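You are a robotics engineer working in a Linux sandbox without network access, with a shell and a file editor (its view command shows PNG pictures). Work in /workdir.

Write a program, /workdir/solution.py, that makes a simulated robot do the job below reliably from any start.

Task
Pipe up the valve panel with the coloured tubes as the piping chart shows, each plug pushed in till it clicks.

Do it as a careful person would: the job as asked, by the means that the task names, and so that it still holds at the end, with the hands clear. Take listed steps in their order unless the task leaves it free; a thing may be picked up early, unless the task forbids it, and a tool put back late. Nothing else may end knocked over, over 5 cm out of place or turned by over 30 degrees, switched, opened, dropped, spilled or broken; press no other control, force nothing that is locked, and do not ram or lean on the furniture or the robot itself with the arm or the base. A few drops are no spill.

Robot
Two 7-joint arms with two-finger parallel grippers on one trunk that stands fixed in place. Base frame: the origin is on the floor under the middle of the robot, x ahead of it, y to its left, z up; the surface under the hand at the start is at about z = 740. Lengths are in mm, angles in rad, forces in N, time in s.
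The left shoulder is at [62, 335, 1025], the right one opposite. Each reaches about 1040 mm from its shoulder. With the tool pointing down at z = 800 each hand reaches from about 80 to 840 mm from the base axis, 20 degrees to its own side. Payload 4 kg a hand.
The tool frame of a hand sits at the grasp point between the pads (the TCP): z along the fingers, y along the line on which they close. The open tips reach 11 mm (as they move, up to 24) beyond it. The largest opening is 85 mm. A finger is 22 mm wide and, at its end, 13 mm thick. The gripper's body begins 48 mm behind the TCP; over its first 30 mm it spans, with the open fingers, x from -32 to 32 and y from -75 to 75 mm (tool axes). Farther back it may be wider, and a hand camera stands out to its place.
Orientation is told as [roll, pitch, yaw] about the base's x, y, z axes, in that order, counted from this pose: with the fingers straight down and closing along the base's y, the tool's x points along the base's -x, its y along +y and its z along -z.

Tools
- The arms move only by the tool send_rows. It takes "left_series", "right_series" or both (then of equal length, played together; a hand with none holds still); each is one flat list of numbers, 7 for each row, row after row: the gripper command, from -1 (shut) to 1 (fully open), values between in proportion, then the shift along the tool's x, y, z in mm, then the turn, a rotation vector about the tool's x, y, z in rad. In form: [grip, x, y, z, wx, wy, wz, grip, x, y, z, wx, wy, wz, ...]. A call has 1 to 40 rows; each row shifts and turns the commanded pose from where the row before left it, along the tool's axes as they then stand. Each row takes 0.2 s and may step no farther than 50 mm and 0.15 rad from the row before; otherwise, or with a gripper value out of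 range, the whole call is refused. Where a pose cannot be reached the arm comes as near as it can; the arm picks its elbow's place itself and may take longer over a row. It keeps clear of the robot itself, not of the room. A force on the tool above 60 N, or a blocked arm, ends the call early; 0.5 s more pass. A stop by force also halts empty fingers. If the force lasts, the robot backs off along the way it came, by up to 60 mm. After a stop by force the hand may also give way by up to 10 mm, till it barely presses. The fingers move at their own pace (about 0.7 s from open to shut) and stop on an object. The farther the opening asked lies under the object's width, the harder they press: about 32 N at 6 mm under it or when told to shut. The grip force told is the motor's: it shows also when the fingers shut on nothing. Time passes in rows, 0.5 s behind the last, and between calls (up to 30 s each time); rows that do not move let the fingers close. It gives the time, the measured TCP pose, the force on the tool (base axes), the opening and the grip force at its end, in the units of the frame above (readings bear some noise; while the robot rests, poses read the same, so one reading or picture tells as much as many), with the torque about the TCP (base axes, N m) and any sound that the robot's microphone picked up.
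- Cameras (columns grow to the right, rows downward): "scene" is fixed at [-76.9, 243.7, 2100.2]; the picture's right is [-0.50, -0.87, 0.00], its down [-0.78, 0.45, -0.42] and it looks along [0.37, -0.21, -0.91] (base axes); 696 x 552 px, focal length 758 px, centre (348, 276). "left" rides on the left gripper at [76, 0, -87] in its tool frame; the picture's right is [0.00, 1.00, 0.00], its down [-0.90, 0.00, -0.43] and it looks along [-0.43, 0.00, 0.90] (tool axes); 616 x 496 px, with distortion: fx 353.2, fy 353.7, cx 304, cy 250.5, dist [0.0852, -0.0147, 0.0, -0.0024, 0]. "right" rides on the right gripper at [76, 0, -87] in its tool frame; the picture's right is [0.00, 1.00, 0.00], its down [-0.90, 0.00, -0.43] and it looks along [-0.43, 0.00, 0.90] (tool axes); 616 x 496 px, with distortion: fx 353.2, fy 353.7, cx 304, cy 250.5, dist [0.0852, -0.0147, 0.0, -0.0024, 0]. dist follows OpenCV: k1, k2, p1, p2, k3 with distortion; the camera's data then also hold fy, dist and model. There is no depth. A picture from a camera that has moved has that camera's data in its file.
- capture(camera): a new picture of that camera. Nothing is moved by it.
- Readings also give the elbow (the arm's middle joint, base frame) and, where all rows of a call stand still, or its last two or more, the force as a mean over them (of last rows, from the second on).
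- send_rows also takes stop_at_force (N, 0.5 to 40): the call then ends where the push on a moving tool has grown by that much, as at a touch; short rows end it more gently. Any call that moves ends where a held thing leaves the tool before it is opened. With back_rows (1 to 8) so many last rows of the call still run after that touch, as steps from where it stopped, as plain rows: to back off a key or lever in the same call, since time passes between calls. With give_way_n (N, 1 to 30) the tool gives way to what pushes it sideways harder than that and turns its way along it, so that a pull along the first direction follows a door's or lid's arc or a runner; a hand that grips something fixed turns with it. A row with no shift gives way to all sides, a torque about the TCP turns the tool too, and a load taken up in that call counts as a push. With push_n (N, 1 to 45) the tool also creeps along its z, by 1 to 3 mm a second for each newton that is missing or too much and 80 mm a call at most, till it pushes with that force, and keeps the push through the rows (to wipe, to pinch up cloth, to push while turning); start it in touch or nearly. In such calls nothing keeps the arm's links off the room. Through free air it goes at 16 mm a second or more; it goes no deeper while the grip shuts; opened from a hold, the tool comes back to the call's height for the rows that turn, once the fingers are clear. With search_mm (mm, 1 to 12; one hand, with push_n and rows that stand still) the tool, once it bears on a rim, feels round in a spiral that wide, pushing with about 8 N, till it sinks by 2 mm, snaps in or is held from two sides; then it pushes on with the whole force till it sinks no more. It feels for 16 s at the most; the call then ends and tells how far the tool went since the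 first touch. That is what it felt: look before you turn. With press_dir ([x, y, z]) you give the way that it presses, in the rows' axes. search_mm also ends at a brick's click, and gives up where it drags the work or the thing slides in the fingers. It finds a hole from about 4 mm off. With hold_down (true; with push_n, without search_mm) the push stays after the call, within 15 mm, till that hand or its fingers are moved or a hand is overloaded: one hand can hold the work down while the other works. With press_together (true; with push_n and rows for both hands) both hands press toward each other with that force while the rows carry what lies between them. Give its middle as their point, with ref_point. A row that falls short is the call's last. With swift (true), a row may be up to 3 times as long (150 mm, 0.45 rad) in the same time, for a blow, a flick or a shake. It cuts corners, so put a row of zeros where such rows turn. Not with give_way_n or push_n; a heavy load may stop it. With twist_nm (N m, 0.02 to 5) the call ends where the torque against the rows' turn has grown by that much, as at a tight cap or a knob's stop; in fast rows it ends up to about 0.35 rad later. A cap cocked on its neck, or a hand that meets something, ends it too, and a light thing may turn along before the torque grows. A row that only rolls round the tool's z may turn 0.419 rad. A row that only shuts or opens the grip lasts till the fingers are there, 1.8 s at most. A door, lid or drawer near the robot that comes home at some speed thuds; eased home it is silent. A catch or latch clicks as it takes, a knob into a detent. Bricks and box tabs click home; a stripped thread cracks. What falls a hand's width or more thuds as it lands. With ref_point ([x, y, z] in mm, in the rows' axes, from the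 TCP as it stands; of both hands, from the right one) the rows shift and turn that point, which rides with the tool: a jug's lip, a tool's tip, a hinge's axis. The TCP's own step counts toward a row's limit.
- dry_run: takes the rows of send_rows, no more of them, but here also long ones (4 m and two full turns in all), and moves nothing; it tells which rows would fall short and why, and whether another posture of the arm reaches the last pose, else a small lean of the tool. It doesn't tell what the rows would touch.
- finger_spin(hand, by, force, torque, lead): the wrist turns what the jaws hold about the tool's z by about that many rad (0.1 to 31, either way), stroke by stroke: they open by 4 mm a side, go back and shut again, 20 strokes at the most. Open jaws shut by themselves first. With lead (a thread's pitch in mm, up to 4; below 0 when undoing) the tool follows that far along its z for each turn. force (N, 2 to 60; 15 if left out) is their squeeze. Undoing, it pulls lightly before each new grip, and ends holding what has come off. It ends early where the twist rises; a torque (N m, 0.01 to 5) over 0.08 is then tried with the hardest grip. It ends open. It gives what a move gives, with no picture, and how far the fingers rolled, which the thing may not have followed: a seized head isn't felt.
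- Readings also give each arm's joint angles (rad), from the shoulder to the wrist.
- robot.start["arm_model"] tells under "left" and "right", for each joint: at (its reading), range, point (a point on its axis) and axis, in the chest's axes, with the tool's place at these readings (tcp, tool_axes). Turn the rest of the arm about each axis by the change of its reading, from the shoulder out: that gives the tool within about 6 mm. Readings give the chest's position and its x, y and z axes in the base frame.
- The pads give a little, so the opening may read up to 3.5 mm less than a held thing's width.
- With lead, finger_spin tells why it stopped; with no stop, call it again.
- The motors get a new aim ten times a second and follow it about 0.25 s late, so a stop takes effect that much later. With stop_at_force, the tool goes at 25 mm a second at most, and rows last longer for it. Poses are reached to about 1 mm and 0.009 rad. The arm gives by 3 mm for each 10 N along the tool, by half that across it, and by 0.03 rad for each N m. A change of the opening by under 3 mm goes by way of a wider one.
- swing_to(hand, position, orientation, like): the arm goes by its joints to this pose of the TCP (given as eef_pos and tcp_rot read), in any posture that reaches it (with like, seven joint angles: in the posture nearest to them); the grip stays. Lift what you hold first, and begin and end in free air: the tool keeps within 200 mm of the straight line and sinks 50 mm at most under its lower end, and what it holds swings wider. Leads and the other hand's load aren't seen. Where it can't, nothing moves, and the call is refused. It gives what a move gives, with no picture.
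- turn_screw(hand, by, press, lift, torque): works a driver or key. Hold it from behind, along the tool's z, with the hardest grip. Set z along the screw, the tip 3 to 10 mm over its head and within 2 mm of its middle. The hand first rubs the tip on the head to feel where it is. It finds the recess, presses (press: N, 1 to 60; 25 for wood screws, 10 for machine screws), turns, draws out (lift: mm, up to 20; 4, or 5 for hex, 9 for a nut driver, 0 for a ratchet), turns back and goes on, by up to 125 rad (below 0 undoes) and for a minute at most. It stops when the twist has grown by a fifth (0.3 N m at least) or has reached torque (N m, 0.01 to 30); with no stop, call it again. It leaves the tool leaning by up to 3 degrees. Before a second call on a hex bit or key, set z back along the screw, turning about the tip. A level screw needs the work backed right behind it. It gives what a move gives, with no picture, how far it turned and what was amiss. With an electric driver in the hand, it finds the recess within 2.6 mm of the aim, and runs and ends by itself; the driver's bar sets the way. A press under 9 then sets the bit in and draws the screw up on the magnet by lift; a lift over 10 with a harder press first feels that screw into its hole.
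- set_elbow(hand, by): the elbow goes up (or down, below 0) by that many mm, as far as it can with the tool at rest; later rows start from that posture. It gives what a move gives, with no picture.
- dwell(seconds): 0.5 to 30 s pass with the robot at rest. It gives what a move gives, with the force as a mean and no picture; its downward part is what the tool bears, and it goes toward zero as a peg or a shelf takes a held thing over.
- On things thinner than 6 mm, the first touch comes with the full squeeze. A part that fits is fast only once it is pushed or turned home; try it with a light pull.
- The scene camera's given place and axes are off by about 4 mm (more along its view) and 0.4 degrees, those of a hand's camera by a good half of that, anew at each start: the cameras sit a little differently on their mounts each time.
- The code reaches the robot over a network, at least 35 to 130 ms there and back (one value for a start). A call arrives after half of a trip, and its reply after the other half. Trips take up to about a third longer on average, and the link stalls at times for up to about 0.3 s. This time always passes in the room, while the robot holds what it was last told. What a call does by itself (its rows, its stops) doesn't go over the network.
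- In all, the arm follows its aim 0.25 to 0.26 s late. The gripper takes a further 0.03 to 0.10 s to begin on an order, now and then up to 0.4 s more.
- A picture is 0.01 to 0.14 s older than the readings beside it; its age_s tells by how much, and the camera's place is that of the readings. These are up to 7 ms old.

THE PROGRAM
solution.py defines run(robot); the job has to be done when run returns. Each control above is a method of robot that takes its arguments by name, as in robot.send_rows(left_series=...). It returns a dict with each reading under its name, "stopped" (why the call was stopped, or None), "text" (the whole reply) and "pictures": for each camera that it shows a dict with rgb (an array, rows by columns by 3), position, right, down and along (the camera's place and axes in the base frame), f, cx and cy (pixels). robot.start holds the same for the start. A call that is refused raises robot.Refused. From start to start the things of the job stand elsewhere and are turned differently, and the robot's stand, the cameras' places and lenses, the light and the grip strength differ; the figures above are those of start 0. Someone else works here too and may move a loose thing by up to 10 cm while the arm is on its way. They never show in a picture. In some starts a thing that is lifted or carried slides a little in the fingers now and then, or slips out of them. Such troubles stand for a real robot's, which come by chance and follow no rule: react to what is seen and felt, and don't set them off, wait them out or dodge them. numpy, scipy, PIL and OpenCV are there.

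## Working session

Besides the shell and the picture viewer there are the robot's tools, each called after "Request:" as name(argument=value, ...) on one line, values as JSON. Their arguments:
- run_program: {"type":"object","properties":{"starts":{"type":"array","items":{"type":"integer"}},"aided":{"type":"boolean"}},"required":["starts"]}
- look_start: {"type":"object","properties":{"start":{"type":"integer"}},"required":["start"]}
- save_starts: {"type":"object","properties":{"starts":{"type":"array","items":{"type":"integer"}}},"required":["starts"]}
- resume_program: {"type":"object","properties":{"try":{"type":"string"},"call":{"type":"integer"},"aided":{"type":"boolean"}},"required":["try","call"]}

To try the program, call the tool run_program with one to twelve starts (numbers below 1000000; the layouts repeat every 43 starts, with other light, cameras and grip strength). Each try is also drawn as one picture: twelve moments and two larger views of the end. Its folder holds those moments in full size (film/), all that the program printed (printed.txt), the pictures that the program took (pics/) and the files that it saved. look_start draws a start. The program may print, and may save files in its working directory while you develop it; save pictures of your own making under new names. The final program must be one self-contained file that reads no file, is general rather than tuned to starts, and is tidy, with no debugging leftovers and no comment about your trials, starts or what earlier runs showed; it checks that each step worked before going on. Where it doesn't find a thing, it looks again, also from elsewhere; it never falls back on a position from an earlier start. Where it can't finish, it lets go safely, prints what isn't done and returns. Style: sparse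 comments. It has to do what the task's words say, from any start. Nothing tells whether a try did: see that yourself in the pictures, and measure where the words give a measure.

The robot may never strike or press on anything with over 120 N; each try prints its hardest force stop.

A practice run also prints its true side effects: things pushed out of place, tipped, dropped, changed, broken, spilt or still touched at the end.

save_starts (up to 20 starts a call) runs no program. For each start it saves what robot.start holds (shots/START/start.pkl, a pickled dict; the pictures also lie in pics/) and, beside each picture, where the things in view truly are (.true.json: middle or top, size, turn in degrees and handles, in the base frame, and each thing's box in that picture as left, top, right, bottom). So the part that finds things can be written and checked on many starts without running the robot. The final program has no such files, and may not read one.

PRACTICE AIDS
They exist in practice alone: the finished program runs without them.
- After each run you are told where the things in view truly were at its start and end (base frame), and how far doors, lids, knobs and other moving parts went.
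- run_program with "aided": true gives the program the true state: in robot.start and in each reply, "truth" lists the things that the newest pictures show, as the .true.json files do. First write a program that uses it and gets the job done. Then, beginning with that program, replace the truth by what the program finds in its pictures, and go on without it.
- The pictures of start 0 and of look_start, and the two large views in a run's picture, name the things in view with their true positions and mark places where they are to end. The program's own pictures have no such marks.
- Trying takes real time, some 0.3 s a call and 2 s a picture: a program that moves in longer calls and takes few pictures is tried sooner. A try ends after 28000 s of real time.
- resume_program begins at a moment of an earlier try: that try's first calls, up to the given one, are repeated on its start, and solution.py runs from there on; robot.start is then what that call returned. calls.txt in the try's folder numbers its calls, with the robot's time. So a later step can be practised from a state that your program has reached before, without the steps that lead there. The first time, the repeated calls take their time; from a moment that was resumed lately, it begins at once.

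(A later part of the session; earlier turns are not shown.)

```bash
cd /workdir && sed -n 1,420p dev/job.py
```

```text
# Tool frame, in a slanted grip: the pin's direction, the way square to it toward the wrist, and the plug's middle.
PIN = np.array([np.sin(SLANT), 0.0, np.cos(SLANT)])
BEHIND = np.array([np.cos(SLANT), 0.0, -np.sin(SLANT)])
TABLE_GRIP = np.array([1.3, 0.0, 27.2])
AIR_GRIP = np.array([4.8, 0.0, 25.4])
OPEN = 24.0
# The gripper's outline as (half width, half thickness, z), with the fingers at OPEN.
GRIPPER = ((26, 11, 24), (28, 12, -5), (45, 13, -28), (53, 15, -45), (67, 15, -70), (36, 34, -60), (40, 40, -130), (50, 50, -200))
PARK = {'left': (np.array([480.0, 330.0, 1080.0]), leaning(np.radians(-80), SLANT)),
        'right': (np.array([500.0, -420.0, 1080.0]), leaning(np.radians(-20), np.radians(25)))}
POSTURE = {'left': [-0.5, 0.4, 0, 1.8, -0.8, 1.3, -1.0], 'right': [0.3, 0.3, 0, 1.6, 0.3, 1.1, 1.9]}
# Where each hand views the panel from: (ahead, left, height), (yaw, tilt).
SURVEY = {'left': [((10, 20, 130), (-270, -35)), ((-10, 60, 170), (-180, -25)), ((30, 110, 150), (-80, 30))],
          'right': [((20, -30, 200), (-90, -15)), ((-10, -30, 130), (-170, -35)), ((20, 0, 230), (-10, 0)), ((-20, 0, 115), (-10, 35))]}
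CHART = [('yellow', 1), ('yellow', 0), ('blue', 3), ('blue', 2), ('red', 4), ('red', 5)]
# How much farther a hand may lean to right its plug before its camera comes too low.
ASKEW = {'left': 0.2, 'right': 0.38}
ATTEMPTS = 8


class Setback(Exception):
    pass


def holding(middle, axes, grip):
    """The tool pose at which a plug gripped at grip (tool frame) has its middle at middle."""
    return middle - axes @ grip, axes


def beside(middle, axes, behind, above=0, aside=0):
    """The tool pose that stops short of taking a hanging plug by these distances."""
    return holding(middle + axes @ (behind * BEHIND - above * PIN - [0, aside, 0]), axes, AIR_GRIP)


def raised(pose, height):
    return np.r_[pose[0][:2], max(pose[0][2], TABLE_Z + height)], pose[1]


def finger_mask(pose, middle):
    """A test for rays that meet a finger of the hand at pose before they get to middle."""
    def hidden(eye, rays):
        origin, d = (eye - pose[0]) @ pose[1], rays @ pose[1] + 1e-9
        hit = np.zeros(len(rays), bool)
        for side in (-1, 1):
            a, b = (([-11.5, 6.5 * side, -60] - origin) / d, ([11.5, 22 * side, 24.5] - origin) / d)
            enter, leave = np.minimum(a, b).max(1), np.maximum(a, b).min(1)
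            hit |= (enter < leave) & (enter < rays @ (middle - eye) + 3)
        return hit
    return hidden


class Job:
    def __init__(self, robot):
        self.robot = robot
        self.arms = Arms(robot)
        self.mount = {hand: np.zeros(6) for hand in OTHER}
        self.white = {hand: np.ones(3) for hand in OTHER}
        self.grip = {}
        self.pin = {}
        self.attempted = []
        self.plugs = np.full((2, 6), None)

    def view(self, hand, tag=''):
        return View(cap(self.arms, hand, tag, mount=self.mount[hand], white=self.white[hand], ports=getattr(self, 'ports', None), grip=dict(self.grip))['pictures'][hand], self.mount[hand], self.white[hand])  #D
        return View(self.robot.capture(camera=hand)['pictures'][hand], self.mount[hand], self.white[hand])

    def spot(self, ahead, left, height):
        """A point measured from the middle of the front row of ports, at the table."""
        middle = self.ports[0].mean(0)
        return np.r_[middle[:2], TABLE_Z + height] + ahead * heading(self.yaw) + left * heading(self.yaw + np.pi / 2)

    def located(self, points):
        """The inverse of spot: ahead, left and height of the points."""
        return ((points - self.spot(0, 0, 0)) @ rotation(UP * self.yaw)).T

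    def facing(self, yaw, tilt=45):
        return leaning(self.yaw + np.radians(yaw), np.radians(tilt))

    def holds(self, hand):
        return hand in self.grip and 10.5 < self.arms.opening(hand) < 17

    def check_grips(self):
        for hand in self.grip:
            if not self.holds(hand):
                raise Setback(f'the {hand} hand has no plug')

    def move(self, step=36.0, **paths):
        arrived = self.arms.move(step, **paths)
        self.check_grips()
        if not arrived:
            raise Setback('a move did not get there')

    def travel(self, hand, goal, ways=(), step=36.0):
        """Go to goal by the first way that is in reach, else by the joints; either way the wrist ends unflipped."""
        arms = self.arms
        for way in [*ways, []]:
            if arms.can_reach(**{hand: way + [goal]}):
                arms.move(step, **{hand: way + [goal]})
                break
        if not arms.is_at(hand, *goal) or arms.state[hand + '_joint angles'][5] < 0:
            log('SWING t%.0f' % arms.state['clock'], hand, arms.state[hand + '_joint angles'])  #D
            arms.move(step, **{hand: [raised(arms.pose(hand), 320)]})
            arms.swing(hand, *goal, POSTURE[hand])
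        return arms.is_at(hand, *goal)

    def take(self, hand, grip):
        self.arms.set_gap(hand, 0)
        self.grip[hand], self.pin[hand] = grip, PIN
        self.check_grips()

    def let_go(self, hand, back=45):
        self.grip.pop(hand, None)
        self.arms.set_gap(hand, max(OPEN, self.arms.gap[hand]))
        p, axes = self.arms.pose(hand)
        self.arms.move(18, **{hand: [(p - back * axes[:, 2], axes)]})

    def carrying(self, hand, middle, axes):
        """The pose near axes at which the hand's plug stands upright at middle."""
        return holding(middle, aligned(axes, self.pin[hand], -UP), self.grip[hand])

    def park(self, hand):
        p, axes = self.arms.pose(hand)
        outward = np.array([0, np.copysign(150, PARK[hand][0][1]), 0])
        ways = [[raised((p, axes), 290)], [raised((p, axes), 180), raised((p + outward, axes), 200), raised((p + outward, axes), 290)]]
        return self.travel(hand, PARK[hand], ways)

    def unfold(self):
        arms = self.arms
        arms.gap = dict.fromkeys(OTHER, OPEN)
        arms.move(**{hand: [raised(arms.pose(hand), 360)] for hand in OTHER})
        for hand in ('right', 'left'):
            p, axes = PARK[hand]
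            if not any(arms.swing(hand, p + shift, axes, POSTURE[hand]) for shift in ([0, 0, 0], [50, 0, 50], [-40, 0, 80])):
                raise Setback(f'the {hand} arm cannot get into its working posture')

    def look(self, hand, p, axes):
        """A list with the view from this pose, empty if the hand cannot get there."""
        if not self.travel(hand, (p, axes), [[raised(self.arms.pose(hand), 250)]]):
            return []
        self.arms.rest()
        return [self.view(hand, 's')]

    def search_panel(self, views):
        """Add views from above until the panel is found in them, and take that as its place."""
        for x, y, yaw, tilt in ((560, 50, -90, 0), (510, 0, -180, -20), (510, 130, -180, -20), (510, -130, -180, -20), (600, 0, -180, -20)):
            views += self.look('left', np.array([x, y, 1080.0]), leaning(*np.radians([yaw, tilt])))
            panel = find_panel(views, self.plugs.ravel()) if len(views) > 1 else None
            if panel is not None:
                return self.place_panel(panel)
        raise Setback('the valve panel is not in sight')

    def place_panel(self, panel):
        self.panel, self.ports, self.yaw = panel, port_grid(*panel), panel[2]

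    def follow_panel(self):
        """Make sure that the panel still stands where it did, else find it anew."""
        views = self.look('left', self.spot(-20, 0, 340), self.facing(-180, -20))
        seen = [any(find_ring(view, port, 6) is not None for view in views) for port in self.ports[np.equal(self.plugs, None)]]
        log('FOLLOW', sum(seen), len(seen), self.plugs.ravel().tolist())  #D
        if np.mean(seen) < 0.5:
            self.search_panel(views)
            views += self.look('left', self.spot(-10, 60, 220), self.facing(-180, -25))
            self.place_panel(fit_panel({'left': views, 'right': []}, self.panel, self.plugs.ravel(), self.mount)[0])
            log('SOUND MOVED', self.panel)  #D

    def survey(self):
        """Find the panel and measure it, together with both cameras' mounts, from several sides."""
        views = {hand: [] for hand in OTHER}
        self.search_panel(views['left'])
        for hand, poses in SURVEY.items():
            for spot, lean in poses:
                if self.arms.move(**{hand: [(self.spot(*spot), self.facing(*lean))]}):
                    self.arms.rest()
                    views[hand].append(self.view(hand, 's'))
            self.park(hand)
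        panel, self.mount = fit_panel(views, self.panel, self.plugs.ravel(), self.mount)
        self.place_panel(panel)
        self.white = {hand: white_of(views[hand], self.ports) for hand in OTHER}
        log('panel', panel, self.mount['left'] * [1, 1, 1, 57, 57, 57], self.mount['right'] * [1, 1, 1, 57, 57, 57], [len(v) for v in views.values()])  #D

    def meets_panel(self, pose, narrower=0.0):
        hull = np.array([[s * thick, t * (wide - narrower), z] for wide, thick, z in GRIPPER for s in (-1, 1) for t in (-1, 1)])
        ahead, left, height = self.located(pose[0] + hull @ pose[1].T)
        piped = left < (2.5 - min(np.flatnonzero(self.plugs[0]), default=99)) * PORT_PITCH + 45
        plate = (abs(left) < 190) & (ahead > -42) & (height < 12)
        block = (abs(left) < 174) & (ahead > -33) & (height < 49)
        return np.any(plate | block | (piped & (ahead > -14) & (height < 125)))

    def scan_table(self, sideways):
        views = [view for left in sideways for view in self.look('left', self.spot(-148, left, 350), self.facing(-180, 0))]
        return self.map_table(views)

    def map_table(self, views):
        if not views:
            raise Setback('the table cannot be viewed')
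        x, y, _ = self.spot(0, 0, 0)
        return TableMap(views, x - 350, x + 150, y - 450, y + 450)

    def pinned_side(self):
        """The side (1 for the left, -1 for the right) on which a tube runs in under a corner of the panel, else 0."""
        def lies(table, colour, ahead, left):
            spots = np.array([self.spot(a, b, 0) for a in ahead for b in left])
            return table.at(table.layers[colour], spots, np.zeros(len(spots)), [0], [0]).max() > 0.4

        front = self.scan_table([0])
        for side in (1, -1):
            for colour in COLOURS:
                if lies(front, colour, [-38, -36], side * np.arange(60, 184)) and not lies(front, colour, range(-50, -30), [side * 183]):
                    end = self.map_table(self.look('left', self.spot(-20, 150 * side, 300), self.facing(-180, -20)))
                    if lies(end, colour, range(-35, 40), side * np.arange(204, 212)):
                        return side
        return 0

    def shift_panel(self, side, back):
        """Lift one end of the panel by its front block, jog it back by so much and set it down again."""
        arms, hand = self.arms, 'left' if side > 0 else 'right'
        block = self.spot(-7, 150 * side, 54), self.facing(-90, 0)
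        self.park('left')
        arms.gap[hand] = 62
        if arms.move(**{hand: [raised(block, 200), raised(block, 90)]}) and arms.move(10, **{hand: [block]}):
            arms.set_gap(hand, 0)
            for _ in range(10):
                if arms.pose(hand)[0][2] < block[0][2] + 25 and arms.force(hand)[2] > -30:
                    arms.nudge(hand, 5 * UP, rows=3, rest=2)
            cap(arms, hand, 'x')  #D
            for _ in range(round(abs(back) / 8)):
                arms.nudge(hand, np.copysign(9, back) * heading(self.yaw), rows=3, rest=2)
            log('SOUND JOG', back, arms.force(hand), self.located(arms.pose(hand)[0]), arms.opening(hand), arms.state[hand + '_wrist_torque'])  #D
            cap(arms, hand, 'x')  #D
            for _ in range(25):
                if arms.force(hand)[2] < -3:
                    arms.nudge(hand, -3 * UP, rest=3)
            log('SOUND LOWER', arms.force(hand), self.located(arms.pose(hand)[0]))  #D
            arms.set_gap(hand, 62)
        if not any(arms.move(20, **{hand: [raised(arms.pose(hand), 200)]}) for _ in range(3)):
            raise Setback('the hand does not come clear of the panel')
        arms.gap[hand] = OPEN
        self.park(hand)
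        self.survey()

    def free_tube(self):
        """If a tube is caught under the panel, work that end backward until the tube lies clear."""
        side = self.pinned_side()
        home = self.spot(0, 150 * side, 0)
        for goal in (32, 48, 0, 32, 48, 0, 32, 48):
            if not side or (goal == 0 and not self.pinned_side()):
                break
            self.shift_panel(side, goal + self.located(home)[0])

    def slant_pose(self, middle, yaw):
        return holding(np.r_[middle[:2], LYING_Z], leaning(yaw + np.pi, -SLANT), TABLE_GRIP)

    def slant_cost(self, table, middle, yaw):
        """How badly the fingers would land beside a lying plug."""
        if self.meets_panel(self.slant_pose(middle, yaw)):
            return np.inf
        across = np.arange(10.5, 26, 1.5)
        return (table.cover('anything', middle, yaw, np.arange(-17, -4, 1.5), across)
                + 2 * table.cover('plugs', middle, yaw, np.arange(-25, 5, 2), across))

    def tried(self, point):
        return sum(np.linalg.norm(point - p) < 15 for p in self.attempted)

    def look_closely(self, pose, point, yaw):
        """Hover short of a pose on the table and map what lies around point; None if the pose is out of reach."""
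        p, axes = pose
        above = p + 70 * UP - 45 * heading(yaw)
        path = [(above + 100 * UP, axes), (above, axes)]
        if not self.arms.can_visit('left', path + [pose]):
            return None
        self.attempted.append(point)
        self.move(left=path)
        self.arms.rest()
        return TableMap([self.view('left', 'p')], point[0] - 70, point[0] + 70, point[1] - 70, point[1] + 70)

    def descend(self, hand, pose):
        """Bring the fingertips down until they touch the table."""
        p, axes = pose
        self.move(**{hand: [(p + 40 * UP, axes), (p + 14 * UP, axes)]})
        for _ in range(3):
            self.arms.nudge(hand, (p[2] - 4 - self.arms.pose(hand)[0][2]) * UP, rows=6, stop_at_force=2.5)
            height = self.arms.pose(hand)[0][2] - p[2]
            log('touch', height)  #D
            if height < 3:
                break
        if height > 7:
            raise Setback('the fingers came down on something')
        self.arms.nudge(hand, UP)

    def pick_plug(self, colour, middle, yaw):
        """Grip a lying plug at a slant, leaning back over its tube; False if it is out of reach."""
        self.arms.gap['left'] = OPEN
        table = self.look_closely(self.slant_pose(middle, yaw), middle, yaw)
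        if table is None:
            return False
        near = [(m, y) for m, y, _ in table.plugs(colour) if np.linalg.norm(m - middle) < 20 and abs(wrap(y - yaw)) < 0.5]
        if not near:
            raise Setback('the plug is no longer where it lay')
        middle, yaw = min(near, key=lambda plug: np.linalg.norm(plug[0] - middle))
        sight = PlugSight(table.views[0], colour, middle, heading(yaw), 5)
        middle, axis, _ = fit_plug([sight], lambda x: (middle + [x[0], x[1], 0], heading(yaw + x[2])), np.array([2, 2, 0.05]))
        yaw = np.arctan2(axis[1], axis[0])
        log('close', middle, np.degrees(yaw), np.array(sight.match(middle, axis)), 'cost', self.slant_cost(table, middle, yaw), truly(self.arms, middle))  #D
        if self.meets_panel(self.slant_pose(middle, yaw), 3):
            raise Setback('the plug lies too near the panel')
        self.descend('left', self.slant_pose(middle, yaw))
        self.take('left', TABLE_GRIP)
        # Straight up at first, so that any tube lying across this one slides off.
        p, axes = self.arms.pose('left')
        path = [(p + 60 * UP, axes), (p + 170 * UP - 45 * axis, axes)]
        self.move(14, left=path if self.arms.can_reach(left=path) else path[:1])
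        return True

    def pinches(self, table, colour):
        """Places to pinch a lying tube, best first, each as (point, yaw toward the near plug, tool pose)."""
        plugs = table.plugs(colour)
        options = []
        for point, yaw in table.strands(colour):
            behind = [(np.linalg.norm(m - point), pin) for m, pin, _ in plugs if (m - point) @ heading(pin) > 0.9 * np.linalg.norm(m - point)]
            distance, toward = min(behind, default=(130, np.copysign(np.pi / 2, point[1])))
            yaw += np.pi * (np.cos(yaw - toward) < 0)
            cost = (table.cover('anything', point, yaw, np.arange(-16, 10, 2), np.arange(5, 22, 1.5))
                    + abs(min(distance, 130) - 40) / 1500 + 0.03 * self.tried(point))
            for tilt, roll in ((0.5, 0), (0.25, 0), (0.25, 0.2), (0.1, 0.35)):
                axes = rotation(heading(yaw) * -roll * np.sign(np.sin(yaw - self.yaw))) @ leaning(yaw + np.pi, -tilt)
                pose = holding(np.r_[point[:2], TABLE_Z + 0.5 + 7 * roll], axes, [-11, 0, 23.5])
                if not self.meets_panel(pose, 5):
                    options.append((cost + roll / 10, point, yaw, pose))
                    break
        return [option[1:] for option in sorted(options, key=lambda option: option[0])]

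    def clear_shift(self, table, point, yaw):
        """The shift that takes the plug ahead of point to a free place."""
        def cost(shift):
            middle = point + 40 * heading(yaw) + shift
            ahead, left, _ = self.located(middle)
            return (min(self.slant_cost(table, middle + 12 * heading(self.yaw), yaw), 1) + min(self.slant_cost(table, middle, yaw), 1)
                    + table.cover('anything', middle, yaw, np.arange(-45, 26, 3), np.arange(0, 30, 2))
                    + np.linalg.norm(shift) / 2000 + (max(0, -230 - ahead) + max(0, abs(left) - 220)) / 200)

        return min((a * heading(yaw) + b * heading(yaw + np.pi / 2) for a in range(-20, 81, 20) for b in range(-120, 121, 10)), key=cost)

    def drag_clear(self, colour, table, point, yaw, pose):
        """Pinch a tube behind a hemmed-in plug and set that end down in the open; False if it is out of reach."""
        arms = self.arms
        arms.gap['left'] = 14
        close = self.look_closely(pose, point, yaw)
        if close is None:
            return False
        near = [option for option in self.pinches(close, colour) if np.linalg.norm(option[0] - point) < 12 and np.cos(option[1] - yaw) > 0.85]
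        if not near:
            raise Setback('the tube is no longer where it lay')
        point, yaw, pose = near[0]
        shift = self.clear_shift(table, point, yaw)
        self.descend('left', pose)
        arms.set_gap('left', 0)
        log('pinch', point, arms.opening('left'), 'shift', shift)  #D
        p, axes = arms.pose('left')
        arms.move(12, left=[(p + 25 * UP + 0.1 * shift, axes), (p + 25 * UP + shift, axes), (p + 4 * UP + shift, axes)])
        arms.set_gap('left', 14)
        p, axes = arms.pose('left')
        self.move(25, left=[(p + 50 * UP, axes), (p + 170 * UP - 45 * heading(yaw), axes)])
        return True

    def make_room(self, colour, table):
        options = self.pinches(table, colour)
        while options:
            if self.drag_clear(colour, table, *options[0]):
                return True
            options = [option for option in options if np.linalg.norm(option[0] - options[0][0]) > 20]
        return False

    def pick(self, colour):
        """Lift a tube of this colour by one of its plugs with the left hand."""
        sideways = [0]
        for limit in (0.05, 0.12, 0.15, 0.2, 0.4):
            table = self.scan_table(sideways)
            plugs = [(self.slant_cost(table, m, yaw) + 0.03 * self.tried(m), m, yaw) for m, yaw, _ in table.plugs(colour)]
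            plugs.sort(key=lambda plug: plug[0] + 0.03 * table.burden(colour, *plug[1:]) - 0.005 * np.sin(plug[2]))
            log('plugs', *[[round(float(c), 2), round(float(table.burden(colour, m, yaw)), 1), *np.r_[m[:2], np.degrees(yaw)].round().astype(int).tolist()] for c, m, yaw in plugs])  #D
            if any(self.pick_plug(colour, m, yaw) for cost, m, yaw in plugs if cost < limit):
                return
            if len(sideways) > 1 and limit < 0.4:
                self.make_room(colour, table)
            sideways = [130, -130]
        raise Setback(f'no {colour} tube can be picked up')

    def find_hanging(self, colour, views, around, span):
        """The middle and axis of the plug that hangs near around, or None."""
        volume = around + np.mgrid[-span[0]:span[0]:3, -span[0]:span[0]:3, -span[1]:span[1]:3].reshape(3, -1).T
        volume = volume[(volume[:, 2] > TABLE_Z + 30) & (self.located(volume)[0] < -25)]
        score = 1
        for view in views:
            size = 4 * view.focal[0] / np.linalg.norm(around - view.eye)
            score = score * view.sample(ndimage.gaussian_filter(view.likeness(colour), size), volume)
        blob = volume[score.argmax()]
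        sights = [PlugSight(view, colour, blob, np.zeros(3), 21) for view in views]
        guesses = [-UP] + [rotation(heading(angle) * tilt) @ -UP for tilt in (0.6, 1.2) for angle in np.arange(8) * np.pi / 4]
        guesses.sort(key=lambda a: sum(np.sum(sight.misfit(blob + 3.5 * a, a, 1.5) ** 2) for sight in sights))
        fits = [fit_plug(sights, lambda x: (blob + 3.5 * lean + x[:3], unit(lean + x[3:])), np.repeat([5, 0.2], 3)) for lean in guesses[:3]]
        middle, axis, _ = min(fits, key=lambda fit: fit[2])
        body, pin = np.array([sight.match(middle, axis) for sight in sights]).T
        log('hanging', middle, 'tilt', round(np.degrees(np.arccos(-axis[2]))), body, pin, truly(self.arms, middle))  #D
        unblocked = all(sight.paint.sum() < 0.5 * len(sight.paint) for sight in sights)
        return (middle, axis) if unblocked and body.mean() > 0.55 and (pin.max() > 0.3 or body.min() > 0.7) else None

    def settled_plug(self, colour, around, span):
        """Wait until the hanging plug has stopped swinging; its middle, its axis and the views of it."""
        last, misses = None, 0
        for _ in range(16):
            self.arms.rest(0.5 if last is None else 1.1)
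            self.check_grips()
            views = [self.view(hand, 'h') for hand in OTHER]
            plug = self.find_hanging(colour, views, around, span)
            misses += plug is None
            if misses > 4:
                break
            if plug and last and np.linalg.norm(plug[0] - last[0]) < 2 and plug[1] @ last[1] > np.cos(0.15):
```

```bash
cd /workdir && sed -n 420,720p dev/job.py
```

```text
            if plug and last and np.linalg.norm(plug[0] - last[0]) < 2 and plug[1] @ last[1] > np.cos(0.15):
                return (*plug, views)
            last = plug
        raise Setback('no plug hangs still under the hand')

    def best_grasp(self, middle, axis, usual):
        """How far the right hand must turn from its usual axes to take a leaning plug, and those axes."""
        options = [rotation(axis * angle) @ aligned(usual, PIN, axis) for angle in np.radians(np.arange(-120, 121, 15))]
        for axes in sorted(options, key=lambda axes: angle_between(usual, axes)):
            ahead, left, up = axes[:, 2] @ rotation(UP * self.yaw)
            path = [beside(middle, axes, 50, 15), beside(middle, axes, 0)]
            if (-0.86 < up < -0.4 and -1.1 < np.arctan2(left, ahead) < 0.8 and angle_between(usual, axes) < 2.1
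                    and not self.meets_panel(path[1]) and self.arms.can_visit('right', path)):
                return angle_between(usual, axes), axes
        return np.inf, usual

    def presenting(self, middle, axis, place, usual):
        """The left hand's pose at which its hanging plug is near place and leans a way that the right can take."""
        p, axes = self.arms.pose('left')
        yaw, options = np.degrees(lean_of(axes, 'left')[0] - self.yaw), []
        for turn in range(-125, 126, 25) if axis[2] > -np.cos(0.4) else ():
            spin = rotation(UP * np.radians(turn))
            pose = place + spin @ (p - middle), spin @ axes
            if not turn or (-175 < yaw + turn < -45 and self.arms.can_reach(left=[pose])):
                options.append((min(self.best_grasp(place, spin @ axis, usual)[0], 9) + 0.4 * (turn != 0) + abs(turn) / 500, pose))
                log('TURN tilt', round(np.degrees(np.arccos(-axis[2]))), 'az', round(np.degrees(np.arctan2(axis[1], axis[0]) - self.yaw)), 'yaw', round(yaw), turn, round(options[-1][0], 1))  #D
        return min(options, key=lambda option: option[0])[1] if options else (place + p - middle, axes)

    def hold_out(self, pose):
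        p, axes = self.arms.pose('left')
        top = raised((self.spot(-150, 0.4 * (p - self.spot(0, 0, 0))[1], 0), axes), 330)[0]
        turn = max(lean_of(axes, 'left')[0], -np.pi)
        if not self.travel('left', pose, [[(top, leaning(turn, lean))] for lean in (0, -0.3, 0.3) if p[2] < TABLE_Z + 280], 22):
            raise Setback('the tube cannot be held out')
        self.check_grips()

    def hand_over(self, colour, attempt):
        """The left hand lets the tube's free end hang, and the right hand takes that plug in the air."""
        arms = self.arms
        yaw, usual = -80 - 10 * (attempt % 2), self.facing((0, -15, 10)[attempt % 3])
        place = np.maximum(self.spot(-110, 60, 105), [410, 50, 0]) + [0, 25 * (attempt % 2), 0]
        over = holding(place + 195 * UP - 50 * heading(self.yaw + np.radians(yaw)), self.facing(yaw, 33), self.grip['left'])
        self.hold_out(over)
        arms.gap['right'] = 85
        self.move(right=[beside(place, usual, 90, 55, 15)])
        arms.rest(1)
        middle, axis = (self.find_hanging(colour, [self.view(hand, 'h') for hand in OTHER], place, (70, 70))
                        or self.settled_plug(colour, place, (100, 100))[:2])
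        for _ in range(3):
            pose = self.presenting(middle, axis, place, usual)
            if np.linalg.norm(middle - place) < 35 and angle_between(pose[1], arms.pose('left')[1]) < 0.1:
                break
            self.move(12, left=[pose])
            middle, axis, _ = self.settled_plug(colour, place, (50, 50))
        # A view from aside and one from the front together show which way the plug leans.
        self.move(right=[beside(middle, usual, 50, 48, 60)])
        middle, axis, views = self.settled_plug(colour, middle, (45, 20))
        axes = usual if axis[2] < -np.cos(0.12) else self.best_grasp(middle, axis, usual)[1]
        arms.gap['right'] = 44
        self.move(right=[beside(middle, axes, 50, 15)])
        arms.rest()
        middle, axis = (self.find_hanging(colour, views + [self.view('right', 'f')], middle, (12, 12))
                        or self.settled_plug(colour, middle, (40, 20))[:2])
        log('GRASP tilt', round(np.degrees(np.arccos(-axis[2]))), 'twist', round(np.degrees(angle_between(usual, axes))), 'off', round(np.degrees(np.arccos(min(1, axes @ PIN @ axis)))))  #D
        if axes @ PIN @ axis < np.cos(0.12) and arms.can_reach(right=[beside(middle, aligned(axes, PIN, axis), 0)]):
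            axes = aligned(axes, PIN, axis)
        self.move(15, right=[beside(middle, axes, 40), beside(middle, axes, 0)])
        self.take('right', AIR_GRIP)
        if max(angle_between(usual, axes), angle_between(over[1], arms.pose('left')[1])) > 0.5:
            self.move(25, left=[over], right=[beside(place, usual, 0, 30)])

    def lay_down(self, hand):
        """Lay the hand's tube on the table in front of the panel."""
        side = 1 if hand == 'left' else -1
        axes = self.facing(-90 * side if hand == 'left' else -60, 10)
        start, end = (np.maximum(self.spot(-130, left * side, height), [400, -400, 0]) for left, height in ((-60, 270), (130, 60)))
        if self.travel(hand, (start, axes), step=20):
            self.arms.move(20, **{hand: [(end, axes)]})
        self.let_go(hand)
        self.park(hand)

    def port_yaw(self, hand, port):
        if hand == 'left':
            return -80
        return np.clip(np.degrees(np.arctan2(port[1] + 335, port[0] - 62)) - 45, -20, 0)

    def watch_pose(self, hand, port):
        """Where a hand's camera sees the other hand's pin over this port from the side."""
        yaw, side = (-75, -25) if hand == 'left' else (self.port_yaw(hand, port), 40)
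        axes = self.facing(yaw)
        return holding(port + 105 * UP - 138 * heading(self.yaw + np.radians(yaw)) + side * axes[:, 1], axes, AIR_GRIP)

    def centre(self, view, port):
        """Shift the view so that the port's ring (giving 2), or else its neighbours' (1), appear where they should."""
        for certainty, ports in ((2, [port]), (1, self.ports[np.linalg.norm(self.ports - port, axis=2) < 120])):
            shifts = [ring - p for p in ports for ring in [find_ring(view, p)] if ring is not None]
            if shifts:
                self.shifts.append(np.median(shifts, 0)[:2].round(1).tolist() + [len(ports)])  #D
                view.eye = view.eye - np.median(shifts, 0)
                return certainty
        return 0

    def gauge(self, hand, colour, port, before):
        """Measure the plug in the hand against the port's ring with both cameras."""
        self.arms.rest()
        self.check_grips()
        p, axes = self.arms.pose(hand)
        grip, pin = self.grip[hand], self.pin[hand]
        self.shifts = []  #D
        views = [self.view(camera, 'g') for camera in (hand, OTHER[hand])]
        if sum(self.centre(view, port) for view in views) < 2:
            self.fumbled = hand
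            raise Setback('the port is not where it was')
        middle, axis = p + axes @ grip, axes @ pin
        hidden = finger_mask((p, axes), middle)
        sights = [PlugSight(views[0], colour, middle, axis, 10, hidden, weights=(0.3, 0.3)),
                  PlugSight(views[1], colour, middle, axis, 10, hidden, before, weights=(1, 2))]

        def place(x):
            return middle + x[:3], axes @ rotation([0, x[3], 0]) @ pin

        found, lean, misfit = fit_plug(sights, lambda x: place(np.r_[x, 0]), np.full(3, 1.7))
        turned = min((fit_plug(sights, place, np.array([1.7, 1.7, 1.7, 0.15]), [0, 0, 0, turn]) for turn in (-0.3, 0.3)), key=lambda fit: fit[2])
        free = np.arctan2(*(turned[1] @ axes)[::2]) - SLANT  #D
        if turned[2] < 0.8 * misfit:
            found, lean, _ = turned
        self.grip[hand], self.pin[hand] = (found - p) @ axes, lean @ axes
        log('gauge tip', found + PIN_TIP * lean - port, 'grip', self.grip[hand], 'turn', round(np.degrees(free)), self.shifts, np.array([s.match(found, lean) for s in sights]).ravel(), truly(self.arms, found))  #D
        if not -0.65 < np.arctan2(*self.pin[hand][::2]) - SLANT < ASKEW[hand]:
            self.fumbled = hand
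            raise Setback('the plug sits askew in the hand')
        return np.linalg.norm((found + PIN_TIP * lean - port)[:2]) + 25 * np.linalg.norm(axis - lean)

    def depth(self, hand, port):
        p, axes = self.arms.pose(hand)
        return port[2] + PIN_TIP - (p + axes @ self.grip[hand])[2]

    def press(self, hand, port):
        """Push down step by step, yielding sideways, until the plug clicks or will go no farther."""
        arms = self.arms
        snaps = arms.heard('snap')
        clicked = False
        for _ in range(16):
            force = arms.force(hand)
            log('   tip', [0, 0, -round(float(self.depth(hand, port)), 1)])  #D
            if clicked or force[2] > 19 or (force[2] > 9 and self.depth(hand, port) < 4):
                break
            arms.nudge(hand, np.r_[0.5 * force[:2], -2.5], rest=3)
            self.check_grips()
            clicked = arms.heard('snap') > snaps
        if clicked:
            arms.nudge(hand, np.r_[0.5 * force[:2], -2.0], rest=3)
        log('INSERT', hand, ['snap'] if clicked else [])  #D
        arms.nudge(hand, 0.7 * arms.force(hand), rest=2)
        return clicked

    def insert(self, hand, colour, port, before):
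        arms = self.arms
        axes = self.facing(self.port_yaw(hand, port))
        ahead = heading(lean_of(axes, hand)[0])
        for probe in (0, 0, 3, -3, 6, -6):
            self.move(20, **{hand: [self.carrying(hand, port + (PIN_TIP + 13) * UP, axes)]})
            for _ in range(3):
                error = self.gauge(hand, colour, port, before)
                self.move(**{hand: [self.carrying(hand, port + (PIN_TIP + 9) * UP, axes)]})
                if error < 2:
                    break
            arms.nudge(hand, probe * ahead - 9 * UP, rows=3, rest=3)
            for regrip in range(3):
                if self.press(hand, port):
                    return self.let_go(hand)
                if regrip == 2 or self.depth(hand, port) < 5 or self.gauge(hand, colour, port, before) > 4 or self.depth(hand, port) < 6:
                    break
                # The fingertips have met the block before the click: grip higher.
                arms.set_gap(hand, 22)
                arms.nudge(hand, 4 * UP, rest=1)
                self.take(hand, self.grip[hand] + 4 * PIN)
            arms.nudge(hand, 25 * UP, rows=5)
            self.check_grips()
        self.fumbled = hand
        raise Setback('the plug does not click in')

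    def bring(self, front, rear):
        """With a plug in each hand, bring the left one over the rear port and the right one to watch."""
        left, right = self.facing(-80), self.facing(self.port_yaw('right', front))
        p, axes = self.arms.pose('right')
        high = np.r_[(p + axes @ self.grip['right'])[:2], TABLE_Z + 230]
        watch = self.watch_pose('right', rear)
        self.move(25, left=[self.carrying('left', high + rear - front, left)],
                  right=[self.carrying('right', high - 25 * heading(self.yaw), right)])
        self.move(25, left=[self.carrying('left', rear + 184 * UP, left)], right=[raised(watch, 250)])
        self.move(25, left=[self.carrying('left', rear + 80 * UP, left)], right=[watch])

    def unplug(self, port):
        pose = holding(port + 7.5 * UP, self.facing(-80), TABLE_GRIP)
        outside = pose[0] - 50 * pose[1][:, 2], pose[1]
        self.arms.gap['left'] = 30
        self.move(left=[raised(outside, 290), outside])
        self.move(12, left=[pose])
        self.seated = False
        self.take('left', TABLE_GRIP)
        pops = self.arms.heard('pop')
        self.arms.nudge('left', 30 * UP, rows=8)
        self.seated = not self.holds('left') and self.arms.heard('pop') == pops
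        self.check_grips()
        self.move(20, left=[raised(self.arms.pose('left'), 330)])

    def regroup(self, front, give_up):
        """After a setback: free the hands that have no good hold and get everything up into clear air."""
        arms = self.arms
        if self.seated and self.holds('right') and (self.fumbled or give_up):
            arms.move(20, right=[raised(arms.pose('right'), 125)])
            arms.move(20, right=[self.carrying('right', front - 70 * heading(self.yaw) - 10 * UP, arms.pose('right')[1])])
            self.let_go('right')
        if all(map(self.holds, OTHER)):
            arms.move(25, **{hand: [raised(arms.pose(hand), 300)] for hand in OTHER})
            self.let_go(self.fumbled or 'right', 70)
        self.fumbled = None
        empty = [hand for hand in OTHER if not self.holds(hand)]
        for hand in empty:
            self.let_go(hand)
        for hand in empty:
            self.park(hand)
        for hand in filter(self.holds, OTHER):
            arms.move(20, **{hand: [raised(arms.pose(hand), 130 if self.seated else 320)]})
            if give_up or (hand == 'right' and not self.seated):
                self.lay_down(hand)

    def plug_rear(self, colour, front, rear, attempt):
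        if 'left' not in self.grip:
            self.pick(colour)
        self.hand_over(colour, attempt)
        self.bring(front, rear)
        self.arms.rest()
        self.insert('left', colour, rear, self.view('right', 'b'))
        self.seated = True
        p, axes = self.arms.pose('left')
        self.move(25, left=[(p - 60 * axes[:, 2], axes)])

    def plug_front(self, colour, front):
        self.move(25, right=[self.carrying('right', front + 90 * UP, self.facing(self.port_yaw('right', front)))])
        self.move(25, left=[self.watch_pose('left', front)])
        self.arms.rest()
        self.insert('right', colour, front, self.view('left', 'b'))
        p, axes = self.arms.pose('right')
        self.arms.move(right=[(p - 70 * axes[:, 2], axes)])
        self.view('right', 'd')  #D
        self.park('right')

    def connect(self, column):
        colour, valve = CHART[column]
        self.seated, self.fumbled, self.attempted = False, None, []
        for attempt in range(ATTEMPTS):
            try:
                self.plugs[1, valve] = colour if self.seated else None
                if not self.grip:
                    self.follow_panel()
                front, rear = self.ports[0, column], self.ports[1, valve]
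                if self.seated and 'right' not in self.grip:
                    self.unplug(rear)
                if not self.seated:
                    self.plug_rear(colour, front, rear, attempt)
                self.plug_front(colour, front)
                self.plugs[0, column] = self.plugs[1, valve] = colour
                return
            except (Setback, self.robot.Refused) as setback:
                log('SETBACK t%.0f' % self.arms.state['clock'], setback, [self.arms.opening(h) for h in OTHER])  #D
                cap(self.arms, 'scene', 'x')  #D
                print(f'{colour} tube, attempt {attempt + 1}: {setback}')
                self.regroup(self.ports[0, column], attempt % 4 == 3)
                if attempt >= 3 and self.arms.state['clock'] > 1500: raise Setback('debug time limit')  #D
        self.plugs[1, valve] = colour if self.seated else None


def run(robot):
    job = Job(robot)
    try:
        job.unfold()
        job.survey()
        job.free_tube()
        for column in sorted(range(6), key=lambda k: -CHART[k][1]):
            log('=== TUBE', column + 1, CHART[column][0], 't%.0f' % job.arms.state['clock'])  #D
            job.connect(column)
        job.park('left')
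        job.arms.move(right=[(job.spot(-90, 0, 220), job.facing(0, 20))])  #D
        job.view('right', 'e')  #D
    except (Setback, robot.Refused) as setback:
        print(f'stopped: {setback}')
        for hand in list(job.grip):
            job.lay_down(hand)
    missing = [str(column + 1) for column in range(6) if not job.plugs[0, column]]
    print(f'not done: the tubes of ports {", ".join(missing)}' if missing else 'all six tubes have clicked in at both ends')
```

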